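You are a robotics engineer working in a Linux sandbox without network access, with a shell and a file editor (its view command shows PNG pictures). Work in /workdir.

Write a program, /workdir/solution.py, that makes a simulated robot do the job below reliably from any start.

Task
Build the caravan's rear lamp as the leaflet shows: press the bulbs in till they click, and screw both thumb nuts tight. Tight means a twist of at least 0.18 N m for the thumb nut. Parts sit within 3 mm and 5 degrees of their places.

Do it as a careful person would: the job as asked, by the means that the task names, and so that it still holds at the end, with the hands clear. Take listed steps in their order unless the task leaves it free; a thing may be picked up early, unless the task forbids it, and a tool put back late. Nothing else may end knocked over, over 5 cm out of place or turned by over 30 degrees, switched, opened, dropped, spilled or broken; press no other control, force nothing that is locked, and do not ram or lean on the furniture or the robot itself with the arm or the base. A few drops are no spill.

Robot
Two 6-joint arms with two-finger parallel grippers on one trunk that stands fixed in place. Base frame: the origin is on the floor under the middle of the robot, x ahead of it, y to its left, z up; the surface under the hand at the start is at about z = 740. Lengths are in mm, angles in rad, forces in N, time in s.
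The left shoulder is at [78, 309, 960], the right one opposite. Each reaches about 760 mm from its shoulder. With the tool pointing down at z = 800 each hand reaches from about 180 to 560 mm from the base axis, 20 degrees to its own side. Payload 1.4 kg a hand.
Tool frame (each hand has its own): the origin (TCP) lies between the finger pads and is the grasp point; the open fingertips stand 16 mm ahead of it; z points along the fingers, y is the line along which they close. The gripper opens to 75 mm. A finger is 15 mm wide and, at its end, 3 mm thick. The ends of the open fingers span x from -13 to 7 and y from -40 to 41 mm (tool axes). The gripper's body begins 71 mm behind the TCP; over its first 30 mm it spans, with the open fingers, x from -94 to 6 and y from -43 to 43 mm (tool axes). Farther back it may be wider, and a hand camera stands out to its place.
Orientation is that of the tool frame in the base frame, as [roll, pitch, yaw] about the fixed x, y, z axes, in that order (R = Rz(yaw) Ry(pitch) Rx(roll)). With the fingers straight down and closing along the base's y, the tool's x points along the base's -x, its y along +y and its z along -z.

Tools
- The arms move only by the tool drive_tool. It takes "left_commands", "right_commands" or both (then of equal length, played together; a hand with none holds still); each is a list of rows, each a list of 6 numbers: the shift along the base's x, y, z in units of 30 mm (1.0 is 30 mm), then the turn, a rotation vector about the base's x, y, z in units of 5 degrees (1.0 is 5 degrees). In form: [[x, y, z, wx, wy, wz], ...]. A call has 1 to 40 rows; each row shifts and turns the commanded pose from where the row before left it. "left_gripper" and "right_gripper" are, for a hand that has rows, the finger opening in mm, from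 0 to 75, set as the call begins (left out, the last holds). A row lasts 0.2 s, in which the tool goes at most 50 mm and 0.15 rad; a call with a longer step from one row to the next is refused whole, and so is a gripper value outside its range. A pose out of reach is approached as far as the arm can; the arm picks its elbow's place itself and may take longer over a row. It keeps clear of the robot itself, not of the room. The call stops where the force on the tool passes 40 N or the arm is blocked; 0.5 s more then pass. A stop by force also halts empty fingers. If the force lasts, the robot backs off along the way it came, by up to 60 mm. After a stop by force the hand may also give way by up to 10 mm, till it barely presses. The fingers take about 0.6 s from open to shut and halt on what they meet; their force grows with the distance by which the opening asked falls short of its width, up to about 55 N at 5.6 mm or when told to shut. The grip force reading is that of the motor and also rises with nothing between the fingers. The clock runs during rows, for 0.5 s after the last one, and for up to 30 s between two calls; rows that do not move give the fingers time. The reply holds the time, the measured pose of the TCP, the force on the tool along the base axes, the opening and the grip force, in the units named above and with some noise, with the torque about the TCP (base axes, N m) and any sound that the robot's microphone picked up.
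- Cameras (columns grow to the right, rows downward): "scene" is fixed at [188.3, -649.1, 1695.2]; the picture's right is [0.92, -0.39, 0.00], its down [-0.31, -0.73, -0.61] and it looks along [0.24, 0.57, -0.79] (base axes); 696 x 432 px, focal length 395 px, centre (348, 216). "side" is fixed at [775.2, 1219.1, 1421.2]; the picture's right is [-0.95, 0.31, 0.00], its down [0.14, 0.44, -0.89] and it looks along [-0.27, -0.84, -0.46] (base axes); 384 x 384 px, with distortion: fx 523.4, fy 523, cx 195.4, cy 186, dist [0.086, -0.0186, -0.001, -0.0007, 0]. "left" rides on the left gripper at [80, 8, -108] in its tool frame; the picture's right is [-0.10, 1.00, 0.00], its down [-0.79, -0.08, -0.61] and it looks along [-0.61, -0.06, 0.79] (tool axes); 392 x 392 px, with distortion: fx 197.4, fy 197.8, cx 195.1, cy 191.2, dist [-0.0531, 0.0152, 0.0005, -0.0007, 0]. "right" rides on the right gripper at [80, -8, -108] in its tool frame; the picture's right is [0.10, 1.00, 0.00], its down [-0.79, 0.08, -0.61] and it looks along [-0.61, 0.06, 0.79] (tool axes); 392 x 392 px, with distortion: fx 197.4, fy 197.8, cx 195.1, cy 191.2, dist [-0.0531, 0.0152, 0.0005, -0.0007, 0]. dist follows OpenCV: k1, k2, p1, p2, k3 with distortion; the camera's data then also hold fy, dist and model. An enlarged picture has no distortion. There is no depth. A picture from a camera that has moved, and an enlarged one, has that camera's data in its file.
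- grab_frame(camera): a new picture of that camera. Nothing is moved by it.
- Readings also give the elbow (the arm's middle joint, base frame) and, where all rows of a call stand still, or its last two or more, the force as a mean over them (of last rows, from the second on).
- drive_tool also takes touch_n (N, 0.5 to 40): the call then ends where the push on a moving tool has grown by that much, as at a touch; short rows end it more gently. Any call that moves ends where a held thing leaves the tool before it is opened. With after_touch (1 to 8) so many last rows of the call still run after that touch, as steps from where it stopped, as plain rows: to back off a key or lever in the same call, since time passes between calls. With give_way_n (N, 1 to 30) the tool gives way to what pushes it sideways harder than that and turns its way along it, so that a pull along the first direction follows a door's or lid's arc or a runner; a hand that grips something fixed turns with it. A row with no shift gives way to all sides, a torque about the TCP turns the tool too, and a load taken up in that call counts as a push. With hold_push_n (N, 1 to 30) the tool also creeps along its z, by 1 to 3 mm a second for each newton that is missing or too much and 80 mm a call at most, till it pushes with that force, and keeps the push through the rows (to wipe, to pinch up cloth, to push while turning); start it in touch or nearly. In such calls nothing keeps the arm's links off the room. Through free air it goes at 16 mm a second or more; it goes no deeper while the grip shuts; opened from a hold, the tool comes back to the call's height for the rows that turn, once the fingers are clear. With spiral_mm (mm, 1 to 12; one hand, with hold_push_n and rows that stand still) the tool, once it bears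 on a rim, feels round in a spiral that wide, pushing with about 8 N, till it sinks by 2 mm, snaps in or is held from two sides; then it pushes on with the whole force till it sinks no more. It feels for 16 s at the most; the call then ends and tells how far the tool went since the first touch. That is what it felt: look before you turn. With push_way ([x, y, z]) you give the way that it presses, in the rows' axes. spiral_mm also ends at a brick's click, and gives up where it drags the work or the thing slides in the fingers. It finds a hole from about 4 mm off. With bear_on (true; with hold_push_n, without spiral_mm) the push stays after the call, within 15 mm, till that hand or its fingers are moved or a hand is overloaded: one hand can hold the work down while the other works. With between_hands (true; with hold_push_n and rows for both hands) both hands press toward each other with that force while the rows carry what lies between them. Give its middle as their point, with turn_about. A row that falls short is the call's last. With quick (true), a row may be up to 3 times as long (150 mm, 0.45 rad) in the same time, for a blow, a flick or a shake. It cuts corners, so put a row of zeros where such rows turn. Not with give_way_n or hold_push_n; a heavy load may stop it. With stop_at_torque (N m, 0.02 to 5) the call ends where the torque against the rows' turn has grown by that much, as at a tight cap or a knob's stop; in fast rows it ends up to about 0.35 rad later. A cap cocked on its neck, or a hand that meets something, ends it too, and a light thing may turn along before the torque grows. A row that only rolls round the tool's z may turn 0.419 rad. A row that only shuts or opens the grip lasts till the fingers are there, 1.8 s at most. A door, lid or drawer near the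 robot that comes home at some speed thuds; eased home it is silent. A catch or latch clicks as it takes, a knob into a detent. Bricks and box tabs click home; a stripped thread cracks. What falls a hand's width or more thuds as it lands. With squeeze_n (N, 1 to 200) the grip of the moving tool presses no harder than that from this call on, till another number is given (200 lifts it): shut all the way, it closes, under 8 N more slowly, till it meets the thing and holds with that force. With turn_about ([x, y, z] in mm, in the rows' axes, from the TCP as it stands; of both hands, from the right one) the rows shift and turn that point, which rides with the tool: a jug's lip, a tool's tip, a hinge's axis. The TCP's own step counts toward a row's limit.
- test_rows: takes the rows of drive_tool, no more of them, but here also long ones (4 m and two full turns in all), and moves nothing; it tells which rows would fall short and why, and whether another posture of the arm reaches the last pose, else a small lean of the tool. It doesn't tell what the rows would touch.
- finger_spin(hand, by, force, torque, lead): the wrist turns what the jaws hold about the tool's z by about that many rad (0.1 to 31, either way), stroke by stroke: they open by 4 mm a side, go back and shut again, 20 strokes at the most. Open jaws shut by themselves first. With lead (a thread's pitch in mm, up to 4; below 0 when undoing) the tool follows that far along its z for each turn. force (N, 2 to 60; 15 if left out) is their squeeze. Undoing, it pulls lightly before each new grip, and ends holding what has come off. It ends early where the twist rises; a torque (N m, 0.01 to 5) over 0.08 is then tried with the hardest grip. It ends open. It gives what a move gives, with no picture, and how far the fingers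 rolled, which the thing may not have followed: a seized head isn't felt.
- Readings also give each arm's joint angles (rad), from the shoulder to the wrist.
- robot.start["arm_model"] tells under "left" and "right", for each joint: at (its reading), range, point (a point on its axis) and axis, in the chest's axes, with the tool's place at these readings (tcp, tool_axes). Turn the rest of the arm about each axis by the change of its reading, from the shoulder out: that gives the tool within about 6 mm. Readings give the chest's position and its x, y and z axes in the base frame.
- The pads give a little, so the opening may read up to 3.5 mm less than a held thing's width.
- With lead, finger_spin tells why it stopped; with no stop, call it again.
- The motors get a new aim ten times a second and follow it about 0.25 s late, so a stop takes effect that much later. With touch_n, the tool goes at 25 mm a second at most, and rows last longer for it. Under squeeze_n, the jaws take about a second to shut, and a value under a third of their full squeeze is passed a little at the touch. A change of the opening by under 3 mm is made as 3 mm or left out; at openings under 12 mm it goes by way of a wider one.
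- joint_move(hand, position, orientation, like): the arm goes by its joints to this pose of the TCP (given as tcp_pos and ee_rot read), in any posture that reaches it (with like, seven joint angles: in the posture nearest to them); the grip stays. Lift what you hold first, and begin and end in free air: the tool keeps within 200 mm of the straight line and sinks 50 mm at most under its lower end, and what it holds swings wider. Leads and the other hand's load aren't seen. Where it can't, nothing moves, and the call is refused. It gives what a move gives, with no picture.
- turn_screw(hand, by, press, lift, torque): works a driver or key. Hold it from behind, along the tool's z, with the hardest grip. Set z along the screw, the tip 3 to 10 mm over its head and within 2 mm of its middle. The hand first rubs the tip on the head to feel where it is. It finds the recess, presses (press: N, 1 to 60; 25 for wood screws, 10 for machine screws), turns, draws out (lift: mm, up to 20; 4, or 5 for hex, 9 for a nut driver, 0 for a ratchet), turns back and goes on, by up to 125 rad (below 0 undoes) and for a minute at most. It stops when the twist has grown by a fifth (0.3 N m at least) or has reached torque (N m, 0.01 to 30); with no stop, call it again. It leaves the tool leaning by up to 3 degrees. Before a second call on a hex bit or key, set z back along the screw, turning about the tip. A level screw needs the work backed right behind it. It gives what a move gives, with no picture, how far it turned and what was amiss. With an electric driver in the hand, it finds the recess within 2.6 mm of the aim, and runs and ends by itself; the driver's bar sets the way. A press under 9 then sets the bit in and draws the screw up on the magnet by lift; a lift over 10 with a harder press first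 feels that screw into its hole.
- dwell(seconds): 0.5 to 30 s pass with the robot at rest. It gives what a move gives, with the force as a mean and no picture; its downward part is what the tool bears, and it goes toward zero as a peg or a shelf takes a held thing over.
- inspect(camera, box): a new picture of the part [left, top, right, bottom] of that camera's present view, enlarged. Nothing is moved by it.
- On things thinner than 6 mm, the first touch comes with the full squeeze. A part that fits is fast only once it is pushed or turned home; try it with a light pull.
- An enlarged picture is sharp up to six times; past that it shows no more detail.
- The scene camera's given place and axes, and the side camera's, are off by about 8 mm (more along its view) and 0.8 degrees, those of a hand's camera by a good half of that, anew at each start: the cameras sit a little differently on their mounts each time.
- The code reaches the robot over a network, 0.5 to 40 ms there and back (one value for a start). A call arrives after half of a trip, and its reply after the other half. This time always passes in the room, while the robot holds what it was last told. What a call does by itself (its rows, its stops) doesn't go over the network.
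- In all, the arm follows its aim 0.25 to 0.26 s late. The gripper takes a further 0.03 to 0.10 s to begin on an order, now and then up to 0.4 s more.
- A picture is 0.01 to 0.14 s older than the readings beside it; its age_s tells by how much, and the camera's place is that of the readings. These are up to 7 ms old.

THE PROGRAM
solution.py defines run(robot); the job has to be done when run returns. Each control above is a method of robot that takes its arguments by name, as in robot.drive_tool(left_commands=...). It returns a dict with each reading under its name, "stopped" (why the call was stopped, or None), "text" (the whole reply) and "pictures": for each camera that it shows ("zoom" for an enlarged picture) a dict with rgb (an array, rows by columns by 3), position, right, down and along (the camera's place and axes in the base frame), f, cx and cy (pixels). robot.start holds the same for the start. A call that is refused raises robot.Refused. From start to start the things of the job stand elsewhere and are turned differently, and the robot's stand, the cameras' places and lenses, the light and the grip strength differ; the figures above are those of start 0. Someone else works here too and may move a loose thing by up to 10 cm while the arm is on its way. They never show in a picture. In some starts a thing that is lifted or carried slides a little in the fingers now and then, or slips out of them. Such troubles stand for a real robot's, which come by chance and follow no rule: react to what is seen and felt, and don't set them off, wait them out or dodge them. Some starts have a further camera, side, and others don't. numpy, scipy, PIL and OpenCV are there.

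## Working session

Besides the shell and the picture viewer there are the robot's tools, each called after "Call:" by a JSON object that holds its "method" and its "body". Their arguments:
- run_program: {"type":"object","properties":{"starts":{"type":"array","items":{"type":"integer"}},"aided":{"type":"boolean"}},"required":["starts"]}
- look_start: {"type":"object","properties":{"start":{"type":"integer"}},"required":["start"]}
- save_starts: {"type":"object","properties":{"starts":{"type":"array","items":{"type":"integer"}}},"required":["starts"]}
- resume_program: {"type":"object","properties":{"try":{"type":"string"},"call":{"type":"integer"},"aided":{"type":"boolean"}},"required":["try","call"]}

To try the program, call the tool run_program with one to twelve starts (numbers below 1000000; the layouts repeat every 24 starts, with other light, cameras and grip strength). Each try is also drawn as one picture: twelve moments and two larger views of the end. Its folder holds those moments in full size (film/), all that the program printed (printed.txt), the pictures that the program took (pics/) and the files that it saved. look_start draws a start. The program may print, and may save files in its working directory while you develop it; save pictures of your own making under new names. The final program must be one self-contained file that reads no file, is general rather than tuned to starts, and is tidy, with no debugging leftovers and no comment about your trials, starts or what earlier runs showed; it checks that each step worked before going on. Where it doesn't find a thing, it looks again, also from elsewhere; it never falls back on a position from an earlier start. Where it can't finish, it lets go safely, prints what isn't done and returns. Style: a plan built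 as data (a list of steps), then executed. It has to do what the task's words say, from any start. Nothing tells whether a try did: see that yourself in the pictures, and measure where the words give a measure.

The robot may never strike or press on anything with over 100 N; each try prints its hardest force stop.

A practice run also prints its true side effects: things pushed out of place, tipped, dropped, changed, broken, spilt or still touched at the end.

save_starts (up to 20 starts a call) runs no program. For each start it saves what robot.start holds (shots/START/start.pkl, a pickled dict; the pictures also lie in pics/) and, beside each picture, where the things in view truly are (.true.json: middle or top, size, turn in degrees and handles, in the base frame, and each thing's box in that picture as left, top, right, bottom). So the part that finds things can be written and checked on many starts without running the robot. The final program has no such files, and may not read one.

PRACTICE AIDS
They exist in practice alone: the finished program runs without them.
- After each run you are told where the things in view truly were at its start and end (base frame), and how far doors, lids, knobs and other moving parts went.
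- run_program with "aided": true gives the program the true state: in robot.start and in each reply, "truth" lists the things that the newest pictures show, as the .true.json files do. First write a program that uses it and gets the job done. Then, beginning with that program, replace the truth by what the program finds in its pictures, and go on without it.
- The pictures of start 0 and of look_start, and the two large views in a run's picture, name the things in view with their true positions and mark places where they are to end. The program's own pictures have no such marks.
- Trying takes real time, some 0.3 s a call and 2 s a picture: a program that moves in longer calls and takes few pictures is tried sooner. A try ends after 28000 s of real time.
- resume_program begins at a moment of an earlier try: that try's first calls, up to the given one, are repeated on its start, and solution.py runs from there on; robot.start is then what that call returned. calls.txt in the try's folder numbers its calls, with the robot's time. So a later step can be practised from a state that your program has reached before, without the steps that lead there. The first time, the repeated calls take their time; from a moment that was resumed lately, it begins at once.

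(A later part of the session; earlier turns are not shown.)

```bash
cd /workdir && cat src/b_vision.py src/g_finding.py
```

```text
# ---------------------------------------------------------------- shapes in pictures


class Solid:
    """A convex body, or a flat patch. Its cue names the measure that is higher inside its outline."""

    def __init__(self, points, cue=None, rounding=0.0, weight=1.0, glossy=False):
        self.points, self.cue, self.glossy = np.array(points, float), cue, glossy
        self.rounding, self.weight, self.faces = rounding, weight, None
        if np.linalg.matrix_rank(self.points - self.points[0], 1e-6) == 3:
            self.faces = np.unique(ConvexHull(self.points).equations.round(5), axis=0) - [0, 0, 0, rounding]

    def showing(self, T):
        """The corners that show the body's colour: glossy faces seen at a slant mirror the table instead."""
        if not self.glossy:
            return self.points
        eye = inv(T)[:3, 3]
        facing = self.faces[self.faces @ np.r_[eye, 1] > 0.3 * norm(eye - self.points.mean(0))]
        return self.points[(self.points @ facing[:, :3].T + facing[:, 3] + self.rounding > -0.01).any(1)]

    def hides(self, T, X):
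        """Which of the points X lie behind this body, posed by T; all in a camera's frame."""
        normals = self.faces[:, :3] @ T[:3, :3].T
        closing = X @ normals.T
        with np.errstate(all="ignore"):
            t = (normals @ T[:3, 3] - self.faces[:, 3]) / closing
        enters, leaves = np.where(closing < 0, t, 0).max(1), np.where(closing > 0, t, 9).min(1)
        return (enters < leaves) & (enters < 1 - 1.5 / norm(X, axis=1))


def block(dx, dy, z, at=(0, 0), rounding=0.0, **more):
    z = (z[0] + rounding, z[-1] - rounding)
    return Solid([[at[0] + i * (dx / 2 - rounding), at[1] + j * (dy / 2 - rounding), h]
                  for i in (-1, 1) for j in (-1, 1) for h in z], rounding=rounding, **more)


def rings(profile, at=(0, 0), **more):
    """A turned body from its (diameter, height) pairs."""
    a = np.arange(40) * np.pi / 20
    return Solid([[at[0] + d / 2 * np.cos(t), at[1] + d / 2 * np.sin(t), z] for d, z in profile for t in a], **more)


def drum(d, z, at=(0, 0), **more):
    return rings([(d, h) for h in z], at, **more)


def placed(shape, T):
    return [(solid, T) for solid in shape]


class View:
    """One undistorted picture."""

    def __init__(self, picture, finest=np.inf):
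        rgb = np.asarray(picture["rgb"])
        width = round(rgb.shape[1] * min(1, finest / picture["f"]))
        scale = width / rgb.shape[1]
        self.rgb = cv2.resize(rgb, (width, round(rgb.shape[0] * scale)), interpolation=cv2.INTER_AREA)
        self.f, self.centre = picture["f"] * scale, np.array([picture["cx"], picture["cy"]]) * scale
        self.size = np.array(self.rgb.shape[1::-1])
        self.cues = {}

    def pixels(self, X):
        return X[..., :2] / X[..., 2:] * self.f + self.centre

    def cue(self, name):
        if name not in self.cues:
            r, g, b = cv2.split(cv2.GaussianBlur(self.rgb.astype(np.float32), (0, 0), 0.7))
            self.cues[name] = CUES[name](r, g, b)
        return self.cues[name]

    def corners(self, solid, T):
        """The body's corners in the camera's frame, cut off just before the lens."""
        C = moved(T, solid.showing(T))
        near = C[:, 2] < 15
        if not near.any():
            return C
        a, b = C[near][:, None], C[~near][None]
        return np.vstack([C[~near], (a + (b - a) * (15 - a[..., 2:]) / (b - a)[..., 2:]).reshape(-1, 3)])

    def outline(self, solid, T, step):
        """Points on the body's outline (camera frame) and their outward normals in the picture."""
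        C = self.corners(solid, T)
        if len(C) == 0:
            return np.zeros((0, 3)), np.zeros((0, 2))
        P = self.pixels(C)
        a = cv2.convexHull(P.astype(np.float32), returnPoints=False)[:, 0]
        b = np.roll(a, -1)
        length = norm(P[b] - P[a], axis=1)
        run = np.r_[0, np.cumsum(length)]
        t = np.arange(step / 2, run[-1], step)
        k = np.searchsorted(run, t) - 1
        u, a, b = (t - run[k]) / length[k], a[k], b[k]
        u = u * C[a, 2] / ((1 - u) * C[b, 2] + u * C[a, 2])
        X = C[a] + (C[b] - C[a]) * u[:, None]
        n = (P[b] - P[a])[:, ::-1] * [1, -1] / length[k, None]
        N = np.c_[n, -(n * X[:, :2]).sum(1) / X[:, 2]]
        X = X + solid.rounding * N / norm(N, axis=1)[:, None]
        p = self.pixels(X)
        inside = ((p > 3) & (p < self.size - 3)).all(1)
        return X[inside], n[inside]

    def edges(self, shape, T, screens, step=5):
        """The unhidden outline of each of the shape's bodies that has a cue."""
        bodies = [(b, B) for b, B in placed(shape, T) + screens if b.faces is not None]
        bounds = [self.bounds(b, B) for b, B in bodies]
        for solid in shape:
            if solid.cue:
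                X, n = self.outline(solid, T, step)
                p, shown = self.pixels(X), np.ones(len(X), bool)
                for (body, B), (low, high) in zip(bodies, bounds):
                    near = shown & ((p > low) & (p < high)).all(1)
                    if body is not solid and near.any():
                        shown[near] = ~body.hides(B, X[near])
                if shown.any():
                    yield solid, X[shown], n[shown]

    def bounds(self, solid, T):
        C = self.corners(solid, T)
        if len(C) == 0:
            return np.inf, -np.inf
        p, pad = self.pixels(C), 2 * solid.rounding * self.f / C[:, 2].min()
        return p.min(0) - pad, p.max(0) + pad

    def mask(self, bodies, grow=0):
        mask = np.zeros(self.rgb.shape[:2], np.uint8)
        for solid, T in bodies:
            C = self.corners(solid, T)
            if len(C):
                hull = cv2.convexHull((self.pixels(C) * 4 - 2).astype(np.int32))
                cv2.fillConvexPoly(mask, hull, 1, shift=2)
                rim = int(2 * (grow + solid.rounding * self.f / C[:, 2].mean()))
                if rim:
                    cv2.polylines(mask, [hull], True, 1, rim, shift=2)
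        return mask > 0

    def feel(self, cue, p, n, reach):
        """How far along n from the pixels p the cue drops most sharply, and by how much."""
        s = np.arange(-reach - 1, reach + 1.01, 0.5)
        side = np.array([-1.5, 0, 1.5])[:, None, None] * n[:, ::-1] * [-1, 1]
        q = ((p + side)[:, :, None] + n[:, None] * s[:, None] - 0.5).astype(np.float32).reshape(-1, len(s), 2)
        profile = cv2.remap(self.cue(cue), q, None, cv2.INTER_LINEAR, borderMode=cv2.BORDER_REPLICATE)
        profile = profile.reshape(3, len(p), len(s), -1).mean(0)
        drop = profile[:, :-2] - profile[:, 2:]
        drop = drop[..., 0] if drop.shape[2] == 1 else norm(drop, axis=2)
        peak = (drop[:, 1:-1] >= drop[:, :-2]) & (drop[:, 1:-1] > drop[:, 2:])
        merit = peak * np.sqrt(np.maximum(drop[:, 1:-1], 0)) * np.exp(-0.5 * (s[2:-2] / reach) ** 2)
        i, j = np.arange(len(p)), merit.argmax(1) + 1
        a, b, c = drop[i, j - 1], drop[i, j], drop[i, j + 1]
        return s[j + 1] + 0.25 * (a - c) / np.minimum(a - 2 * b + c, -1e-6), b * (merit.max(1) > 0)


CUES = {
    "dark": lambda r, g, b: -(r + g + b) / 3,
    "light": lambda r, g, b: (r + g + b) / 3,
    "slate": lambda r, g, b: b - r - g / 2,
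    "brass": lambda r, g, b: r - b,
    "grey": lambda r, g, b: 130 * np.log((b + 8) / (r + 8)),
    "warm": lambda r, g, b: 80 * np.log((r + 8) / (b + 8)),
    "red": lambda r, g, b: 80 * np.log((r + 8) / (g + 8)),
    "any": lambda r, g, b: cv2.merge([(r + g + b) / 4, r - g, g - b]),
}


@dataclass
class Fit:
    T: np.ndarray        # the thing in the camera's frame
    info: np.ndarray     # what the edges tell about its six-vector
    share: float         # share of the outline that lies on an edge
    count: int           # outline points looked at


def spread(tilt, yaw, level, height):
    """Covariance of a pose from its uncertainties in degrees and mm."""
    return np.diag(np.square([tilt * DEG, tilt * DEG, yaw * DEG, level, level, height]))


def carried(doubt, T):
    """The same covariance for a frame that lies at T in the old one."""
    A = slopes(lambda x: log(inv(T) @ exp(x) @ T), np.zeros(6))
    return A @ doubt @ A.T


def fit(views, shape, guess, doubt, screens=(), reach=8, start=None):
    """Shift a shape, posed in the camera's frame, till its outline lies on the pictures' edges.

    Beside the pose it solves for how far all edges seem swollen, so that blur does not pass for nearness."""
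    T, prior = guess if start is None else start, np.diag([0.0] * 6 + [10.0])
    prior[:6, :6] = inv(doubt)
    finest = max(view.f for view in views)
    for span in [s for s in (24, 24, 16, 16, 12, 12, 8, 8, 5, 5, 3, 3, 2, 2) if s <= reach]:
        rows = [np.zeros((0, 10))]
        for view in views:
            width = max(2, round(span * view.f / finest))
            for solid, X, n in view.edges(shape, T, list(screens), 5 if span <= 3 else 8):
                miss, contrast = view.feel(solid.cue, view.pixels(X), n, width)
                N = view.f * np.c_[n, -(n * X[:, :2]).sum(1) / X[:, 2]] / X[:, 2:] @ T[:3, :3]
                rows.append(np.c_[np.cross(moved(inv(T), X), N), N, view.f / X[:, 2] * (span <= 3), miss,
                                  np.clip((contrast - 1) / 3, 0, 1), np.full(len(X), solid.weight)])
        rows = np.vstack(rows)
        J, miss, sharp, weight = rows[:, :7], rows[:, 7], rows[:, 8], rows[:, 9]
        x, drift = np.zeros(7), np.r_[log(inv(guess) @ T), 0]
        for scale in (1.0, 0.7, 0.5, 0.35, 0.35):
            w = sharp * weight / (1 + ((miss - J @ x) / (span * scale)) ** 2) ** 2
            info = (J.T * w) @ J
            x = np.linalg.solve(info + prior, (J.T * w) @ miss - prior @ drift)
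        T = T @ exp(x[:6])
    share = (weight * sharp * (abs(miss - J @ x) < 1.1)).sum() / max(weight.sum(), 1e-9)
    return Fit(T, info[:6, :6] - np.outer(info[:6, 6], info[6, :6]) / (info[6, 6] + prior[6, 6]), share, len(miss))


def seek(views, shape, guess, doubt, screens, good, tries=20):
    """The same from scattered first guesses, till one of them is good."""
    best = None
    for attempt in range(tries):
        start = guess @ exp(RANDOM.multivariate_normal(np.zeros(6), doubt) * (attempt > 0))
        found = fit(views, shape, guess, doubt, screens, 12, start)
        if best is None or found.share * np.sqrt(found.count) > best.share * np.sqrt(best.count):
            best = found
        if best.share > good:
            break
    return best


# ---------------------------------------------------------------- finding things on the table

CELL = 2.5
XS, YS = np.arange(190, 880, CELL), np.arange(-680, 680, CELL)


class Shot:
    """Pictures taken from one place, with the colours in them told against the table's wood."""

    def __init__(self, arm, views, screens=()):
        self.views, self.camera, self.gripper = views, arm.camera(), arm.screens()
        table = placed([block(640, 1300, (-1, 0), (540, 0))], inv(self.camera) @ on_table(0, 0))
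        wood = np.vstack([v.rgb[v.mask(table) & ~v.mask([*self.gripper, *screens], 8)] for v in views] + [[(150, 130, 105)]])
        wood = wood[wood[:, 2] < 0.9 * wood[:, 0]] + 8.0
        self.wood = np.exp(np.median(np.log(wood), 0))

    def screens(self, things):
        return self.gripper + [b for thing in things for b in placed(thing.kind.shape, inv(self.camera) @ thing.T)]

    def tint(self, view, name):
        """From -1 to 1: how clearly each pixel has this colour."""
        r, g, b = cv2.split(np.log((cv2.GaussianBlur(view.rgb.astype(np.float32), (0, 0), 1) + 8) / self.wood))
        dark, red, blue = (-0.55 - np.maximum(r, g)) / 0.15, r - g, b - g
        redder = (blue - np.maximum(0.34 - 1.25 * red, -0.15)) / 0.06      # tells red from orange, also under glare
        tests = {"dark": [dark, (blue - red) / 0.04], "pale": [-dark, (blue - red - 0.06) / 0.04],
                 "red": [(red - 0.1) / 0.08, redder], "orange": [(red + 0.16 * blue - 0.08) / 0.07, -redder],
                 "brass": [(-0.25 - blue) / 0.1, (0.32 - red) / 0.08]}
        return np.clip(np.min(tests[name], 0), -1, 1).astype(np.float32)

    def votes(self, kind, things):
        """The kind's colour on a plan of the table, and how much each cell of it counts."""
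        X = moved(inv(self.camera), np.stack([*np.meshgrid(XS, YS, indexing="ij"),
                                              np.full((len(XS), len(YS)), TABLE + kind.level)], -1).reshape(-1, 3))
        X = X.reshape(len(XS), len(YS), 3)
        total, weight, screens = 0, 0, self.screens(things)
        for view in self.views:
            p = np.where(X[..., 2:] > 10, view.pixels(X) - 0.5, -9).astype(np.float32)
            shown = cv2.remap((~view.mask(screens, 3) & ~view.mask(self.gripper, 8)).astype(np.float32), p, None, cv2.INTER_NEAREST)
            shown *= np.minimum(1, (400 / norm(X, axis=2)) ** 3)
            total, weight = total + shown * cv2.remap(self.tint(view, kind.tint), p, None, cv2.INTER_LINEAR), weight + shown
        return total, weight


def footprint(kind, yaw):
    """Weights on the plan: up where the thing covers the table, down on a band round it."""
    T = pose(R=turn(2, yaw)) @ kind.rest
    half = int(max(norm(moved(T, solid.points)[:, :2], axis=1).max() for solid in kind.shape) / CELL) + 8
    inside, behind = np.zeros((2, 2 * half + 1, 2 * half + 1), np.uint8)
    for solid in kind.shape:
        hull = cv2.convexHull((8 * (moved(T, solid.points)[:, 1::-1] / CELL + half)).astype(np.int32))
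        cv2.fillConvexPoly(inside if solid.cue else behind, hull, 1, shift=3)
    band = (cv2.distanceTransform(1 - inside, cv2.DIST_L2, 3) < 6) & (inside + behind == 0)
    return (inside / inside.sum() - band / band.sum()).astype(np.float32) / 2


def likely_places(shots, kind, things, yaws=None):
    """Where the plan looks most like this kind, best first: score and pose on the table."""
    total, weight = np.sum([shot.votes(kind, things) for shot in shots], 0)
    plan = np.where(weight > 0.05, total / np.maximum(weight, 0.05), -0.3).astype(np.float32)
    if yaws is None:
        yaws = np.arange(0, max(kind.period, 1), 3 if kind is FRAME else 15) * DEG
    scores = np.array([cv2.filter2D(plan, -1, footprint(kind, yaw), borderType=cv2.BORDER_REPLICATE) for yaw in yaws])
    best = scores.max(0)
    while best.max() > 0.2:
        i, j = np.unravel_index(best.argmax(), best.shape)
        yield best[i, j], on_table(XS[i], YS[j], yaws[scores[:, i, j].argmax()])
        best[max(i - 8, 0):i + 9, max(j - 8, 0):j + 9] = 0


def settle_on(shot, kind, places, things, level=8, yaw=10):
    """The best fit of a thing lying on the table, from these first guesses."""
    screens, doubt = shot.screens(things), carried(spread(0.3, yaw, level, 0.7), kind.rest)
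    fits = [fit(shot.views, kind.shape, inv(shot.camera) @ T @ kind.rest, doubt, screens, 12) for T in places]
    best = max(fits, key=lambda f: f.share)
    T = shot.camera @ best.T @ inv(kind.rest)
    return on_table(*T[:2, 3], yaw_of(T)), best


def in_sight(shot, kind, T, things):
    """The share of the thing that the shot should show, and how clearly that part has its colour."""
    body, screens = placed([s for s in kind.shape if s.cue], inv(shot.camera) @ T), shot.screens(things)
    shown, colour, whole = 0, 0, 1
    for view in shot.views:
        mask = view.mask(body) & ~view.mask(screens, 2)
        if mask.sum() > shown:
            shown, colour = mask.sum(), shot.tint(view, kind.tint)[mask].mean()
            points = np.vstack([view.corners(solid, B) for solid, B in body])
            whole = max(view.mask(body).sum(), shown)
            p = view.pixels(points)
            whole /= max(((p > 0) & (p < view.size)).all(1).mean(), 0.05)
    return shown / whole, colour, shown


def flanges_seen(shot, kind, C, things):
    """How much of the lens's colour (mm², less any other colour) shows where its flanges would stand out at C."""
    screens = shot.screens(things) + placed(LENS_BODY, C)
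    return sum(shot.tint(view, kind.tint)[view.mask(placed(kind.shape[1:], C)) & ~view.mask(screens, 1)].sum() * (C[2, 3] / view.f) ** 2
               for view in shot.views)


def first_turns(kind):
    """The turns about the vertical from which to fit a part whose turn is in doubt (degrees)."""
    return range(0, max(kind.period, 1), 30) if kind.righter else (0, 90) if kind in LENSES else (0,)


def confirm(shots, kind, T, things):
    """The thing of this kind near the place T, if the clearest shots bear it out."""
    sights = [in_sight(shot, kind, T @ kind.rest, things) for shot in shots]
    order = np.argsort([-share ** 4 * np.sqrt(pixels) for share, _, pixels in sights])
    turns = range(0, 90, 15) if kind in LENSES else first_turns(kind)
    best, most = None, 0.0
    for shot in [shots[i] for i in order[:3] if sights[i][0] > 0.3]:
        place, found = settle_on(shot, kind, [T @ pose(R=turn(2, a * DEG)) for a in turns], things)
        colour = in_sight(shot, kind, place @ kind.rest, things)[1]
        if colour > 0.5 and found.share > 0.4 and colour * found.share > most and found.count > 10:
            best, most = place, colour * found.share
        if most > 0.6:
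            break
    if best is None:
        return None
    if kind in LENSES:
        both = best @ pose(R=turn(2, np.array(first_turns(kind)) * DEG))
        seen = [[flanges_seen(shot, kind, inv(shot.camera) @ T, things) for T in both] for shot in shots]
        best = both[np.argmax(max(seen, key=np.ptp))]
    return Thing(kind, best @ kind.rest)


def measure(shot, thing, things):
    """From a close shot, the way in which a thing lies on the table and its pose; None if it is not there."""
    kind, screens, ways = thing.kind, shot.screens(things), []
    flat = inv(shot.camera) @ thing.T @ inv(kind.rest)
    for way in ways_to_lie(kind):
        doubt = carried(spread(0.4 if way.name == NUT.name else 0.2, 8, 5, 0.5), way.rest)
        for angle in first_turns(way):
            guess = flat @ pose(R=turn(2, angle * DEG)) @ way.rest
            found = seek(shot.views, way.shape, guess, doubt, screens, 0.75, 1 if angle and way.righter else 8)
            T = shot.camera @ found.T @ inv(way.rest)
            T = on_table(*T[:2, 3], yaw_of(T)) @ way.rest
            merit = found.share - 0.05 * (way is not kind)
            if way in LENSES:
                merit += flanges_seen(shot, way, found.T, things) / 1000 - 0.05 * (angle > 0)
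            if found.share > (0.5 if way.name == NUT.name else 0.4) and found.count > 12 and in_sight(shot, way, T, things)[1] > 0:
                ways.append((merit, way, T))
    note("ways", [(ways_to_lie(kind).index(w[1]), round(float(w[0]), 2)) for w in sorted(ways, key=lambda w: -w[0])[:4]])
    return max(ways, key=lambda way: way[0])[1:] if ways else None


def count(kind, things):
    return sum(thing.kind.name == kind.name for thing in things)


def find_things(shots, things, least):
    """Add to the list whatever of the kit is missing from it and shows in these shots with at least this score."""
    for kind in LOOSE:
        yaws = np.arange(-12, 13, 2) * DEG if kind is LEAFLET else None
        for _ in range(kind.number - count(kind, things)):
            places = itertools.islice(likely_places(shots, kind, things, yaws), 6)
            found = (confirm(shots, way, T, things) for score, T in places if score > least for way in ways_to_lie(kind))
            thing = next((thing for thing in found if thing and stands_free(thing, things)), None)
            if thing is None:
                break
            things.append(thing)


def stands_free(thing, things):
    cores = np.array([middle for middle, _, _ in thing.kind.lumps[:1]])
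    return thing.kind is LEAFLET or clearance(thing.T[None], cores, [t for t in things if t.kind is not FRAME])[0] > 6
```

```bash
cd /workdir && cat src/h_grasps.py src/e_room.py
```

```text
# ---------------------------------------------------------------- choosing grasps


@dataclass(eq=False)
class Grip:
    """A family of tool poses in a part's frame, which differ in lean and in depth."""
    poses: np.ndarray
    cost: np.ndarray
    spins: np.ndarray    # turns of the part that leave the grip as it is
    least: float         # the opening with the part in the fingers lies between least and most
    most: float
    opening: float
    squeeze: float
    fits: bool = True    # whether the part can be fitted to the lamp from this grip
    margin: float = 1.0  # share of the usual distance that the hand keeps from the table and from its limits


def grip_on(middles, leans, depths, spins, width, opening, squeeze, fits=True):
    """Middles are poses whose y is the closing line; the part's middle lies depth beyond the TCP."""
    choices = list(itertools.product(middles, leans, depths))
    poses = [middle @ pose(R=leaning(0, lean * DEG)) @ pose([2, 0, -depth]) for middle, lean, depth in choices]
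    cost = [abs(lean) / 150 + (depth - min(depths)) / 40 + fits * abs(middle[0, 3]) / 300 for middle, lean, depth in choices]
    return Grip(np.array(poses), np.array(cost), pose(R=turn(2, np.array(spins) * DEG)),
                width - 4.5, width + 3, opening, squeeze, fits)


def stretch_on(kind, points, yaws, askew, tilt, least, opening):
    """Grips by the very fingertips, aslant by up to askew and tilt, for parts at the end of the arm's reach."""
    x, depth, lean, slant, skew, yaw, k = (a.ravel() for a in np.meshgrid(
        (-3, 1, 6), (9, 11.5, 13.5), range(20, 70, 2), range(-tilt, tilt + 1, 8),
        np.linspace(-askew, askew, 5 if askew else 1), yaws, range(len(points))))
    R = turn(2, (yaw + skew) * DEG) @ turn(0, slant * DEG) @ leaning(0, lean * DEG)
    poses = inv(kind.rest) @ pose(np.array(points)[k], R) @ pose(np.c_[x, 0 * x, -depth])
    cost = (skew / 40) ** 2 + (slant / 40) ** 2 + (depth - 9) ** 2 / 20 + (x - 2) ** 2 / 60
    return Grip(poses, cost / 3, pose()[None], least, opening - 2, opening, 25, False, 0.0)


def reach_across(kind, top, opening):
    """Level grips in which the fingertips just pass the middle of a round part; short of it they would squirt it away."""
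    beyond, deep, lean = (a.ravel() for a in np.meshgrid((5, 7, 10), (7, 9, 11), np.arange(30, 61) * DEG))
    corners = np.c_[beyond - deep / np.tan(lean), 0 * lean, top - deep]
    return replace(GRIPS[kind][0], poses=pose(corners, leaning(0, lean)) @ pose([-5, 0, -16]), cost=(21 - beyond - deep) / 20,
                   spins=pose(R=turn(2, np.arange(0, 360, 5) * DEG)), opening=opening, fits=False, margin=0.0)


def middle(x=0.0, z=0.0, yaw=0.0):
    return pose([x, 0, z], turn(2, yaw * DEG))


ROUND, HALF, QUARTERS = range(0, 360, 10), (0, 180), range(0, 360, 90)
LEANS = range(-20, 55, 4)
GRIPS = {
    REFLECTOR: [grip_on([middle(0, 12)], range(-12, 25, 4), (5, 8), ROUND, 46, 64, 25),
                grip_on([middle(0, 12)], range(28, 55, 4), (5, 8, 11), ROUND, 46, 64, 25, fits=False)],
    NUT: [grip_on([middle(0, 11)], LEANS, (7, 10), ROUND, 28, 46, 30)],
    BULB: [grip_on([middle(0, GLASS)], range(-135, 136, 3), (6, 8, 10), ROUND, 25, 43, 30)],
    FRAME: [grip_on([middle(x, 7) for x in range(-80, 81, 20)], range(-20, 21, 4), (11, 12.5, 14), HALF, 71.5, 75, 55),
            grip_on([pose([149.5, y, z], turn(2, yaw * DEG)) for yaw in (-90, 90) for y in (0, -4, 4) for z in (9, 11)],
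                    [*range(-20, 24, 4), *range(24, 55, 2)], (12,), HALF, 57, 73, 55, fits=False)],
    **{kind: [grip_on([middle(0, 38, yaw) for yaw in (0, 90)], LEANS, (0,), HALF, 56, 75, 25)] for kind in LENSES},
}
UPRIGHT = grip_on([middle(0, GLASS)], range(0, 25, 4), (6, 8, 10), ROUND, 25, 43, 35)
BAD = -9.0
SHOVE = 60           # the length of a stroke that shoves a far part nearer


def righting_grip():
    """Grips across a fallen nut, from all sides, in which the pads cover most of its knurl."""
    leans = [quarter + lean for quarter in QUARTERS for lean in (0, 20, *range(37, 54, 2), 70)]
    grip = grip_on([middle(x, z) for x in (-3, 0, 3) for z in (6.5, 12)], leans, (10, 13), ROUND, 28, 46, 30, fits=False)
    knurl = moved(inv(grip.poses), np.outer(np.arange(5, 16), UP))
    cover = ((abs(knurl[..., 0] - FINGERTIPS[0]) < 7.5) & (knurl[..., 2] < FINGERTIPS[2])).mean(1)
    return replace(grip, poses=grip.poses[cover > 0.5], cost=1 - cover[cover > 0.5])


GRIPS.update(dict.fromkeys(FALLEN_NUTS, [righting_grip()]))


def stretches(kind):
    if kind.righter:
        return []
    if kind is BULB:
        return [stretch_on(kind, [(0, 0, 12.6)], HALF, 48, 32, 18, 36),
                stretch_on(kind, [(-27, 0, 9)], HALF, 36, 32, 9, 28),
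                stretch_on(kind, [(-10.5, 0, 11)], (-90, 90), 16, 8, 36, 60)]
    if kind is FRAME:
        return [replace(GRIPS[FRAME][1], margin=0.0)]
    if kind in LENSES:
        return [stretch_on(kind, [(0, 0, 45)], QUARTERS, 20, 8, 50, 75)]
    return [reach_across(kind, *((22, 58) if kind is REFLECTOR else (15, 40)))]


def rate(arm, grip, T, things, lift):
    """For a part at T, the merit of each of the grip's poses at its best spin, and the poses so spun."""
    spun = grip.spins[:, None] @ grip.poses
    tools, merit = T @ spun, np.full(spun.shape[:2], BAD)
    able, slack = (tools[..., 2, 2] < -0.3) & (abs(tools[..., 2, 1]) < 0.85), np.zeros(merit.shape)
    slack[able] = arm.slack(tools[able]) + STRETCH * (1 - grip.margin)
    able = slack > 0.02
    if grip.margin:
        able[able] = arm.slack(raised(tools[able], lift)) > 0
    points = hand_points(arm.hand, grip.opening)
    tips = points[:, 2] > -30
    able[able] = np.minimum(headroom(tools[able], points[tips]) - 1.2 * grip.margin,
                            headroom(tools[able], points[~tips]) + 3 - 8 * grip.margin) > 0
    if able.any():
        room = np.minimum(clearance(tools[able], points, things, 20.0), headroom(tools[able], points[~tips]) + 6 - 6 * grip.margin)
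        merit[able] = np.where(room > 2.5, np.sqrt(abs(room) / 20) + np.sqrt(np.minimum(slack[able], 0.4) / 0.4), BAD)
    best = merit.argmax(0), np.arange(len(grip.poses))
    return merit[best] - grip.cost, spun[best]


@dataclass
class Move:
    """Take a part by the tool pose take (in its frame) and set it down at place, where that pose is put."""
    merit: float
    arm: Arm
    grip: Grip
    take: np.ndarray
    put: np.ndarray = None
    place: np.ndarray = None
    rights: bool = False


def ratings(arms, kind, T, things, lift=25):
    return {(arm, grip): rate(arm, grip, T, things, lift) for arm in arms for grip in GRIPS[kind]}


def best_move(here, there, place):
    moves = []
    for (arm, grip), (merit, puts) in there.items():
        both = np.minimum(here[arm, grip][0], merit) + 0.2 * (here[arm, grip][0] + merit)
        k = both.argmax()
        moves.append(Move(both[k], arm, grip, here[arm, grip][1][k], puts[k], place))
    return max(moves, key=lambda move: move.merit)


def free_places(kind, things, number):
    """Random places on the table with room for this kind of part."""
    n = 40 * number
    places = pose(np.c_[RANDOM.uniform(260, 620, n), RANDOM.uniform(-480, 480, n), np.full(n, TABLE)],
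                  turn(2, RANDOM.uniform(0, 2 * np.pi, n))) @ kind.rest
    return places[clearance(places, outside(kind), things) > 22][:number]


@functools.cache
def outside(kind):
    return skin([block(2 * half[0], 2 * half[1], (at[2] - half[2], at[2] + half[2]), at[:2]) if not corner
                 else drum(2 * corner, (at[2] - half[2], at[2] + half[2]), at[:2]) for at, half, corner in kind.lumps], 14)


def chance_to_right(arms, kind, place, things):
    """The merit of the best grip from which a part lying there could be turned further toward upright."""
    if kind.righter is None:
        return np.inf
    grip = GRIPS[kind][0]
    up = (kind.righter.rest @ grip.spins[:, None] @ grip.poses)[..., 2, :3]
    apt = ((up[..., 2] < -0.64) & (abs(up[..., 1]) < 0.2) & (up[..., 0] < 0.68)).any(0)
    return max(rate(arm, grip, place, things, 25)[0][apt].max() for arm in arms)


def righting_move(arms, thing, things):
    """The move that turns a fallen part toward upright, or else brings it where that can be done; or None."""
    others, kind, best = [t for t in things if t is not thing], thing.kind, Move(BAD, None, None, None)
    here = ratings(arms, kind, thing.T, others)
    for lies in (kind.righter, kind):
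        for place in free_places(lies, others, 50) if lies is kind or chance_to_right(arms, kind, thing.T, others) > -1 else ():
            move = best_move(here, ratings(arms, kind, place, others), place)
            if move.merit > best.merit:
                move.merit, move.rights = min(move.merit, chance_to_right(arms, lies, place, others)), lies is not kind
                best = max(best, move, key=lambda move: move.merit)
            if best.merit > 1.6:
                break
        if best.merit > -1:
            return best
    return None


def crosses_lamp(move, thing, things):
    """Whether the move would carry the thing over the lamp, where a slip does most harm."""
    way = move.arm.tool(np.linspace(*move.arm.joints(np.array([thing.T @ move.take, move.place @ move.put])), 12))
    shadow = (way @ inv(move.take))[1:-1]
    shadow[:, 2, 3] = thing.T[2, 3]
    return clearance(shadow, outside(thing.kind), [t for t in things if t.kind is BASE]).min() < 0


def next_move(arms, thing, goal, things, lift):
    """The move to the goal, or else the first of two by way of a place on the table; None if there is neither."""
    if thing.kind.righter:
        return righting_move(arms, thing, things)
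    others = [t for t in things if t is not thing]
    here = ratings(arms, thing.kind, thing.T, others)
    there = {key: value for key, value in ratings(arms, thing.kind, goal, others, lift).items() if key[1].fits}
    best = best_move(here, there, goal)
    most, ceiling = best.merit, min(best_move(here, here, None).merit, best_move(there, there, None).merit)
    for tried, place in enumerate(free_places(thing.kind, others, 200)):
        if ceiling < 0 or most > ceiling - (0.6 if tried < 40 else 1.2) and most > 0:
            break
        via = ratings(arms, thing.kind, place, others)
        first = best_move(here, via, place)
        merit = min(first.merit, best_move(via, there, goal).merit) - 0.3
        if merit > max(most, 0) and crosses_lamp(first, thing, others):
            merit = max(merit - 0.7, merit / 10)
        if merit > most:
            best, most = first, merit
    return best if most > -1 else None


def first_hold(arms, thing, things):
    """Any move that gets hold of the thing, so as to bring it nearer; None if there is none."""
    others, moves = [t for t in things if t is not thing], []
    for grip, arm in itertools.product(GRIPS[thing.kind] + stretches(thing.kind), arms):
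        merit, takes = rate(arm, grip, thing.T, others, 25)
        moves.append(Move(merit.max(), arm, grip, takes[merit.argmax()]))
    best = max(moves, key=lambda move: move.merit)
    return best if best.merit > -1 else None


def shove_stroke(arm, thing, things):
    """For a round part too far to grip: a stroke in which a finger's edge shoves it aslant toward the arm.

    Open and rolled on its side, the hand reaches farthest. Returns the merit, the tool's first pose and its shift."""
    centre, _, radius = thing.kind.lumps[0]
    P = moved(thing.T, centre) * [1, 1, 0] + (TABLE + 7) * UP
    side, skew, lean, roll = (a.ravel() * DEG for a in np.meshgrid((-90, 90), range(6, 31, 3), range(62, 83, 2), (50, 60, 70, 80)))
    sign = np.sign(side)
    heading = np.arctan2(*(P - waist(arm.hand))[1::-1]) + sign * skew
    push = turn(2, heading + side)[..., 0]
    first = pose(P - (radius + 7) * push, leaning(heading, lean) @ turn(2, sign * roll)) @ pose(np.outer(sign, [0, 37.5, 0]) - [5, 0, 6])
    points, others = hand_points(arm.hand, 75), [t for t in things if t is not thing]
    room = [clearance(first, points, [thing]), headroom(first, points[points[:, 2] < -30]) - 4]
    for shift in pose(np.linspace(0, SHOVE, 4)[:, None, None] * push):
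        room += [clearance(shift @ first, points, others), clearance(shift @ thing.T, outside(thing.kind), others)]
    room, slack = np.min(room, 0), arm.slack(first) + STRETCH
    merit = np.where((room > 4) & (slack > 0.03) & (radius > 0), 4 * skew + np.minimum(room, 15) / 50 + np.minimum(slack, 0.2), BAD)
    k = merit.argmax()
    return merit[k], first[k], pose(SHOVE * push[k])


def spare_place(arm, things):
    """The move that puts the arm's load, as it was taken, on the table well within reach."""
    moves = []
    for place in free_places(arm.load.kind, things, 600):
        (merit,), (put,) = rate(arm, arm.grasp, raised(place, 2), things, 25)
        if merit > BAD:
            merit -= abs(norm((place[:3, 3] - waist(arm.hand))[:2]) - 400) / 200
            moves.append(Move(merit, arm, arm.grasp, None, put, place))
    if not moves:
        raise Trouble(f"no free place is found for the {arm.load.kind.name}")
    return max(moves, key=lambda move: move.merit)


# ---------------------------------------------------------------- room to move


def skin(solids, step):
    """Points about a step apart all over these bodies."""
    corners, filling = [], []
    for solid in solids:
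        hull = ConvexHull(solid.points)
        corners.append(solid.points[hull.vertices])
        for triangle in solid.points[hull.simplices]:
            n = int(2 * norm(triangle - np.roll(triangle, 1, 0), axis=1).max() / step) + 1
            filling.append(np.array([(i, j, n - i - j) for i in range(n + 1) for j in range(n + 1 - i)]) @ triangle / n)
    kept = np.zeros((0, 3))
    for points, gap in ((np.vstack(corners), min(step / 2, 4)), (np.vstack(filling), step)):
        for p in points:
            if not (norm(kept - p, axis=1) < gap).any():
                kept = np.vstack([kept, p])
    return kept


def lump(dx, dy, z, at=(0, 0), corner=0.0):
    """An upright box with round corners, as an obstacle: middle, half sizes, corner radius."""
    return np.array([*at, (z[0] + z[1]) / 2]), np.array([dx, dy, z[1] - z[0]]) / 2, corner


def distance(X, middle, half, corner):
    q = abs(X - middle) - half + [corner, corner, 0]
    x, y, z = q[..., 0], q[..., 1], q[..., 2]
    flat = np.hypot(np.maximum(x, 0), np.maximum(y, 0)) + np.minimum(np.maximum(x, y), 0) - corner
    return np.hypot(np.maximum(flat, 0), np.maximum(z, 0)) + np.minimum(np.maximum(flat, z), 0)


def clearance(poses, points, things, enough=50.0):
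    """For each pose, how far the points that ride on it stay from the things."""
    X = moved(poses, points)
    gap = np.full(len(poses), enough)
    low, high = X.min(1), X.max(1)
    for thing in things:
        for middle, half, corner in thing.kind.lumps:
            centre, reach = moved(thing.T, middle), abs(thing.T[:3, :3]) @ half + enough
            near = ((low < centre + reach) & (high > centre - reach)).all(1)
            if near.any():
                gap[near] = np.minimum(gap[near], distance(moved(inv(thing.T), X[near]), middle, half, corner).min(1))
    return gap


def headroom(poses, points):
    return moved(poses, points)[..., 2].min(-1) - TABLE


FINGERTIPS = np.array([-2.5, 0, 16])
FINGER = skin([Solid([(x, y, z) for z, xs, thick in ((16, (-10, 5), 3), (-22, (-23, 7), 9)) for x in xs for y in (0, thick)])], 8)
KNUCKLE = skin([Solid([(x, y, z) for z, xs, thick in ((-22, (-23, 7), 9), (-70, (-88, 7), 14)) for x in xs for y in (0, thick)])], 16)
PALM = skin([block(100, 86, (-101, -71), (-44, 0)), drum(70, (-190, -101), (-44, 0))], 25)
EYE = skin([block(26, 26, (-121, -95), (80, 0)), block(70, 8, (-116, -108), (30, 0))], 14)


def hand_points(hand, opening):
    finger = np.vstack([FINGER, KNUCKLE]) + [0, opening / 2, 0]
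    return np.vstack([finger, finger * [1, -1, 1], PALM, EYE + [0, -8 * SIDE[hand], 0]])
```

```bash
cd /workdir && cat src/i_bench.py src/k_job.py
```

```text
# ---------------------------------------------------------------- the bench: what is where, and getting about

PARK = (-35, 8)
SURVEY = ((40, 24), (45, 4), (5, 24), (5, 4), (-30, 24), PARK)      # swing toward the middle and lean (degrees)
FURTHER = ((60, -12), (25, -12), (22, 14), (20, 40), (-12, 40), (-12, -12), (-55, -8), (-55, 20))


def posture(hand, swing, lean):
    return np.array([SIDE[hand] * swing * DEG, 0.25, 1.45, np.pi - lean * DEG - 1.7, 0, 0])


class Bench:
    def __init__(self, robot):
        self.robot, self.calibration = robot, Calibration(robot)
        self.arms = list(self.calibration.arms.values())
        self.lamp = Thing(BASE, self.calibration.lamp(), fitted=True)
        self.things = [self.lamp, STAND, UNSEEN]
        self.out = None                      # the arm that is away from its parking place

    def others(self, *but):
        held = [arm.load for arm in self.arms]
        return [thing for thing in self.things if thing not in held and thing not in but]

    def clicked(self):
        """Whether a click has been heard since the last part was brought to the lamp."""
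        return any(arm.clicked for arm in self.arms)

    # -- moving

    def room(self, arm, poses):
        """How far hand and load stay from everything at these poses of the tool."""
        points = hand_points(arm.hand, arm.value("opening"))
        if arm.load:
            points = np.vstack([points, moved(arm.hold, outside(arm.load.kind))])
        return np.minimum(clearance(poses, points, self.others()), headroom(poses, points))

    def travel(self, arm, T, opening=None):
        """Go to T through free air, the other arm parked."""
        if self.out not in (None, arm):
            self.park(self.out)
        self.out = arm
        ends = np.array([arm.tool(), T])
        at_ends, routes = self.room(arm, ends), []
        plenty = 45 if arm.load and arm.load.kind is FRAME else 30
        for rise, fall in ((0, 0), (50, 0), (0, 50), (50, 50), (110, 50), (50, 110), (110, 110), (180, 110), (180, 180)):
            stops = [arm.joints(arm.above(P, up) if up else P) for P, up in zip(ends[[0, 0, 1, 1]], (0, rise, fall, 0))]
            way = arm.tool(np.vstack([np.linspace(a, b, 30) for a, b in zip(stops, stops[1:])]))
            swing = norm((way[:, None] - ends)[..., :3, :] * [100, 100, 100, 1], axis=(2, 3))
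            need = np.minimum((at_ends - 3 + swing / 4).min(1), plenty)
            routes.append(((self.room(arm, way) - need).min(), stops))
            if routes[-1][0] >= 0:
                break
        stops = max(routes, key=lambda route: route[0])[1]
        note("travel", len(routes), max(route[0] for route in routes), at_ends)
        arm.sweep([np.clip(q, LOW, HIGH) for q in stops[1:]], grip=opening)

    def park(self, arm):
        self.out = arm
        self.travel(arm, arm.tool(posture(arm.hand, *PARK)), None if arm.load else 75)
        self.out = None

    def viewpoints(self, arm, targets, ahead, number):
        """Free poses, as unlike as can be, that have one of the targets this far ahead of the fingers."""
        n, draw = 3000, RANDOM.uniform
        P = targets[RANDOM.integers(len(targets), size=n)]
        way = P - waist(arm.hand)
        R = (leaning(np.arctan2(way[:, 1], way[:, 0]), draw(-15, 45, n) * DEG)
             @ turn(0, draw(-40, 40, n) * DEG) @ turn(2, draw(-100, 100, n) * DEG))
        offset = np.c_[draw(-0.1, 0.5, n), draw(-0.2, 0.2, n), np.ones(n)] * draw(*ahead, (n, 1))
        T = pose(P - (R @ offset[..., None])[..., 0], R)
        T = T[arm.slack(T) > 0.1]
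        T = T[self.room(arm, T) >= 40]
        Q, chosen = arm.joints(T) * [1, 1, 1, 1, 1, 0.5], [0]
        while len(chosen) < min(number, len(T)):
            chosen.append(np.min([norm(Q - Q[k], axis=1) for k in chosen], 0).argmax())
        return T[chosen[:len(T)]]

    # -- looking

    def shoot(self, arm):
        arm.rest()
        w, h = arm.frame.size
        return Shot(arm, [arm.picture([left, 0, left + 0.55 * w, 0.55 * h]) for left in (0, 0.45 * w)])

    def screens(self, arm, *but):
        """All that may stand before the arm's camera."""
        eye = inv(arm.camera())
        bodies = arm.screens() + [b for thing in self.others(*but) for b in placed(thing.kind.shape, eye @ thing.T)]
        if arm.load and arm.load not in but:
            bodies += placed(arm.load.kind.shape, inv(arm.lens()) @ arm.hold)
        return bodies

    def sight_lamp(self, arm, spans=((-185, 0), (0, 185)), guess=None):
        """Measure the lamp from where the arm is and learn from it. Returns its pose as seen, or None."""
        arm.rest()
        T, H, scatter = self.calibration.linear(arm, self.calibration.state)
        doubt = 4 * (H @ self.calibration.cover @ H.T + scatter)
        if guess is not None:
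            T, doubt = inv(arm.camera()) @ guess, spread(2, 2, 10, 15)
        screens = self.screens(arm, self.lamp)
        if np.trace(doubt[3:, 3:]) > 60:
            T = seek([arm.picture()], LAMP, T, doubt, screens, 0.8, 30).T
        views = [arm.close_up(moved(T, [[x, y, DECK] for x in (-50, 50) for y in span]), 5) for span in spans]
        found = fit(views, LAMP, T, doubt + spread(0.3, 0.3, 1, 1), screens, 8)
        note("lamp", arm.hand, found.share, found.count, (arm.camera() @ found.T)[:3, 3] - self.lamp.T[:3, 3], show=(views, LAMP, found.T, screens))
        if found.share < 0.7 or found.count < 80:
            return None
        self.calibration.learn(arm, found.T, found.info)
        shift = self.calibration.lamp() @ inv(self.lamp.T)
        for thing in self.things:
            if thing.fitted:
                thing.T = shift @ thing.T
        return arm.camera() @ found.T

    def calibrate(self):
        """Find the lamp, and from many sights of it the errors of both arms."""
        for arm in self.arms:
            arm.sweep([posture(arm.hand, *PARK)], grip=75)
        for arm in self.arms:
            sights = 0
            for swing, lean in SURVEY[:4] + ((25, 30), (55, 20)):
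                arm.sweep([posture(arm.hand, swing, lean)])
                if sights:
                    sights += self.sight_lamp(arm) is not None
                    if sights == 3:
                        break
                    continue
                for _, guess in itertools.islice(likely_places([self.shoot(arm)], BASE, [], np.arange(-20, 21, 2) * DEG), 2):
                    if arm is self.arms[0]:
                        self.calibration.state[:3] = *guess[:2, 3], yaw_of(guess)
                    sights = int(self.sight_lamp(arm, guess=guess) is not None)
                    if sights:
                        break
            if not sights:
                raise Trouble(f"the {arm.hand} camera does not find the lamp's base")
            self.out = arm
            for T in self.viewpoints(arm, moved(self.lamp.T, [[0, y, DECK] for y in SOCKETS]), (110, 220), 9):
                self.travel(arm, T)
                self.sight_lamp(arm)
            self.park(arm)

    def survey(self):
        """Find all loose things anew; while some are missing, look from other places too."""
        shots, kept = [], [thing for thing in self.things if thing.fitted or thing.kind in (STAND.kind, LEAFLET)]
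        for postures, least in ((SURVEY, 0.35), (FURTHER, 0.2)):
            for arm, (swing, lean) in itertools.product(self.arms, postures):
                self.travel(arm, arm.tool(posture(arm.hand, swing, lean)), 75)
                shots.append(self.shoot(arm))
            self.things = list(kept)
            find_things(shots, self.things, least)
            note("survey", [k.name for k in LOOSE if count(k, self.things) < k.number], shots=shots)
            if all(count(kind, self.things) == kind.number for kind in LOOSE):
                break

    def look_at(self, arm, thing):
        """Measure a thing on the table from close by, and how it lies. Returns whether it is there."""
        kind = thing.kind
        arm.rest()
        view = arm.close_up(moved(inv(arm.camera()) @ thing.T, outside(kind)), 30 if kind.righter else 18)
        shot = Shot(arm, [view], self.screens(arm))
        found = measure(shot, thing, self.others(thing))
        note("look", kind.name, found and (ways_to_lie(kind).index(found[0]), found[1][:3, 3] - thing.T[:3, 3]),
             show=([view], kind.shape, inv(shot.camera) @ (found[1] if found else thing.T), self.screens(arm, thing)),
             raw=(shot, ways_to_lie(kind).index(kind), thing.T))
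        if found:
            thing.kind, thing.T = found
        return bool(found)

    def look_at_load(self, arm, fresh=False):
        """Measure how the load sits in the fingers; unless the grip is fresh, only a clear change counts.

        Returns whether it could be made out."""
        kind, eye, up = arm.load.kind, inv(arm.lens()), arm.tool()[2, :3]
        view, screens = arm.close_up(moved(eye @ arm.hold, outside(kind)), 18), self.screens(arm, arm.load)
        ball = kind is BULB                  # a ball can sit askew between the pads
        shape, skew, good = (kind.outline, 3, 0.85) if ball else (kind.shape, 0.7, 0.7)
        play = np.diag(np.square([skew * DEG, 2 * DEG, skew * DEG, 1, 0.5, 1]))
        farthest = ((moved(arm.hold, outside(kind)) - FINGERTIPS) @ up).max()
        slides = [pose(-up * [way, 0, way]) for way in np.arange(4, max(farthest, 13) + 4, 4)]
        slides += [pose([0, 0, 8], turn(1, angle * DEG)) @ pose([0, 0, -8]) for angle in (-24, -12, 12, 24)]
        still = seek([view], kind.outline, eye @ arm.hold, carried(2 * play, arm.hold), screens, good, 6 if ball else 1)
        best = max((fit([view], kind.outline, eye @ slide @ arm.hold, carried(2 * play, slide @ arm.hold), screens, 12)
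                    for slide in slides), key=lambda found: found.share)
        if best.share > max(0.7, still.share + 0.22) and norm((best.T - still.T)[:3, 3]) > 4.5:
            note("SLID", best.share, still.share, log(arm.lens() @ best.T @ inv(arm.hold))[3:])
            arm.hold, fresh = arm.lens() @ best.T, True
        guess, doubt = eye @ arm.hold, carried(play, arm.hold)
        same = fit([view], shape, guess, doubt * 1e-4, screens, 3)
        found = seek([view], shape, guess, doubt, screens, good, 10 if ball else 5)
        note("load", kind.name, found.share, found.count, log(arm.lens() @ found.T @ inv(arm.hold)) / [DEG, DEG, DEG, 1, 1, 1], same.share, still.share, show=([view], kind.shape, found.T, screens), raw=(view, guess, found.T, arm.hold, arm.tool(), screens))
        if found.share > max(0.4, 0 if fresh else same.share + 0.15):
            arm.hold = arm.lens() @ found.T
        return max(found.share, still.share, best.share) > 0.5

    def in_place(self, arm, thing, proud=0.0):
        """Whether a part is seen in its place on the lamp, or up to proud above it: from here, or else from elsewhere."""
        for T in (None, *self.viewpoints(arm, thing.T[None, :3, 3], (90, 150), 3)):
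            if T is not None:
                self.travel(arm, T)
            arm.rest()
            C = inv(arm.camera()) @ thing.T
            view, screens = arm.close_up(moved(C, outside(thing.kind))), self.screens(arm, thing)
            found = max((fit([view], thing.kind.outline, C @ pose([0, 0, up]), spread(0.7, 1.5, 1, 2), screens, 12)
                         for up in (0, 3, 6)), key=lambda found: found.share)
            off = log(inv(C) @ found.T)
            note("placed", thing.kind.name, found.share, found.count, off[3:], show=([view], thing.kind.outline, found.T, screens))
            if found.share > 0.55 and found.count > 25 and norm(off[3:5]) < 3 and -3.5 < off[5] < proud + 4:
                return True
        return False


# ---------------------------------------------------------------- the job


@dataclass
class Step:
    words: str
    action: object
    kind: Kind = None
    seat: np.ndarray = None      # the part's place on the lamp
    lift: float = 0.0            # how high over its seat the part is free of the rest
    rims: tuple = ()             # how high over its seat it may catch on edges
    short: float = 0.0           # how far short of its seat it may come to rest before it is fastened


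def find_lamp(bench, step):
    bench.calibrate()


def find_parts(bench, step):
    bench.survey()


def put_on(bench, step):
    if count(step.kind, bench.things) < step.kind.number:       # a part that left the fingers may stand in the seat
        part = Thing(step.kind, bench.lamp.T @ step.seat, fitted=True)
        bench.things.append(part)
        if bench.in_place(bench.out or bench.arms[0], part, step.short):
            return
        bench.things.remove(part)
    loose = [thing for thing in bench.things if thing.kind.name == step.kind.name and not thing.fitted]
    move = fetch(bench, sorted(loose, key=lambda thing: -thing.T[1, 3]), bench.lamp.T @ step.seat, step.lift)
    arm, part = move.arm, move.arm.load
    for hand in bench.arms:
        hand.clicked = False
    insert(bench, move, step)
    withdraw(arm, min(arm.value("opening") + 17, 75))
    part.T = bench.lamp.T @ step.seat
    part.fitted = bench.in_place(arm, part, step.short)
    if not part.fitted:
        raise Trouble(f"the {part.kind.name} is not seen in its place")


def part_of(bench, step):
    fitted = [thing for thing in bench.things if thing.kind is step.kind and thing.fitted]
    return min(fitted, key=lambda thing: norm(thing.T - bench.lamp.T @ step.seat))


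def click_in(bench, step):
    if not bench.clicked():
        press_from_above(bench, part_of(bench, step))
    if not bench.clicked():
        raise Trouble("the bulb does not click")


def tighten(bench, step):
    nut = part_of(bench, step)
    if not bench.in_place(screw_down(bench, nut), nut):
        raise Trouble("the thumb nut is stiff but has not run down")


def look_over(bench, step):
    for thing in bench.things:
        if thing.kind in (*LENSES, FRAME) and not bench.in_place(bench.out or bench.arms[0], thing):
            raise Trouble(f"the {thing.kind.name} is no longer seen in its place")


def across(y, z):
    return pose([0, y, z], turn(2, np.pi / 2))


PLAN = [
    Step("lamp found", find_lamp),
    Step("parts found", find_parts),
    *(Step(f"reflector {i} over its socket", put_on, REFLECTOR, pose([0, y, PAD_TOP]), lift=25, rims=(13,))
      for i, y in enumerate(SOCKETS, 1)),
    *(step for i, y in enumerate(SOCKETS, 1) for step in (
        Step(f"bulb {i} in its socket", put_on, BULB, pose([0, y, PAD_TOP]), lift=28, rims=(13,), short=6),
        Step(f"bulb {i} clicked home", click_in, BULB, pose([0, y, PAD_TOP])))),
    *(Step(f"{kind.name} over bulb {i}", put_on, kind, across(y, DECK), lift=66, rims=(27,))
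      for i, (y, kind) in enumerate(zip(SOCKETS, (ORANGE, RED, WHITE, RED)), 1)),
    Step("frame over the lenses", put_on, FRAME, across(0, 24), lift=64, rims=(54, 26)),
    *(step for i, y in enumerate(STUDS, 1) for step in (
        Step(f"thumb nut {i} on its stud", put_on, NUT, pose([0, y, 36]), lift=26, rims=(14,), short=6),
        Step(f"thumb nut {i} tight", tighten, NUT, pose([0, y, 36])))),
    Step("lamp looked over", look_over),
]


def clear_hands(bench):
    """Put down whatever is held and park the arm."""
    arm = bench.out
    if arm is None:
        return
    if arm.load:
        arm.relax()
        arm.line(arm.above(arm.tool(), 20), step=6)
        set_down(bench, spare_place(arm, bench.others()))
    elif bench.room(arm, arm.tool()[None])[0] < 20:
        withdraw(arm, arm.value("opening") + 15 * (arm.value("opening") > 4))
    bench.park(arm)


def attempt(bench, step, tries):
    """Do a step; after a trouble, free the hands, look the table over and try again. Returns whether it was done."""
    for tried in range(tries):
        try:
            if tried:
                clear_hands(bench)
                if step.kind:
                    bench.survey()
                    note("CHECK", bench, PLAN.index(step))
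            step.action(bench, step)
            return True
        except (Trouble, bench.robot.Refused, ValueError) as trouble:
            print(f"{step.words}: {trouble}")
            note("TROUBLE", step.words, trouble)
    return False


def work(bench, steps):
    """Do the steps in order till one fails. Returns those that are not done."""
    for done, step in enumerate(steps):
        if not attempt(bench, step, 6 if step.kind else 2):
            return steps[done:]
        note("CHECK", bench, PLAN.index(step) + 1)
    return []


def run(robot):
    bench = Bench(robot)
    undone = work(bench, PLAN)
    last = Step("hands clear", lambda bench, step: clear_hands(bench))
    if not attempt(bench, last, 3):
        undone.append(last)
    print("Not done: " + "; ".join(step.words for step in undone) if undone else "The lamp is built.")
```

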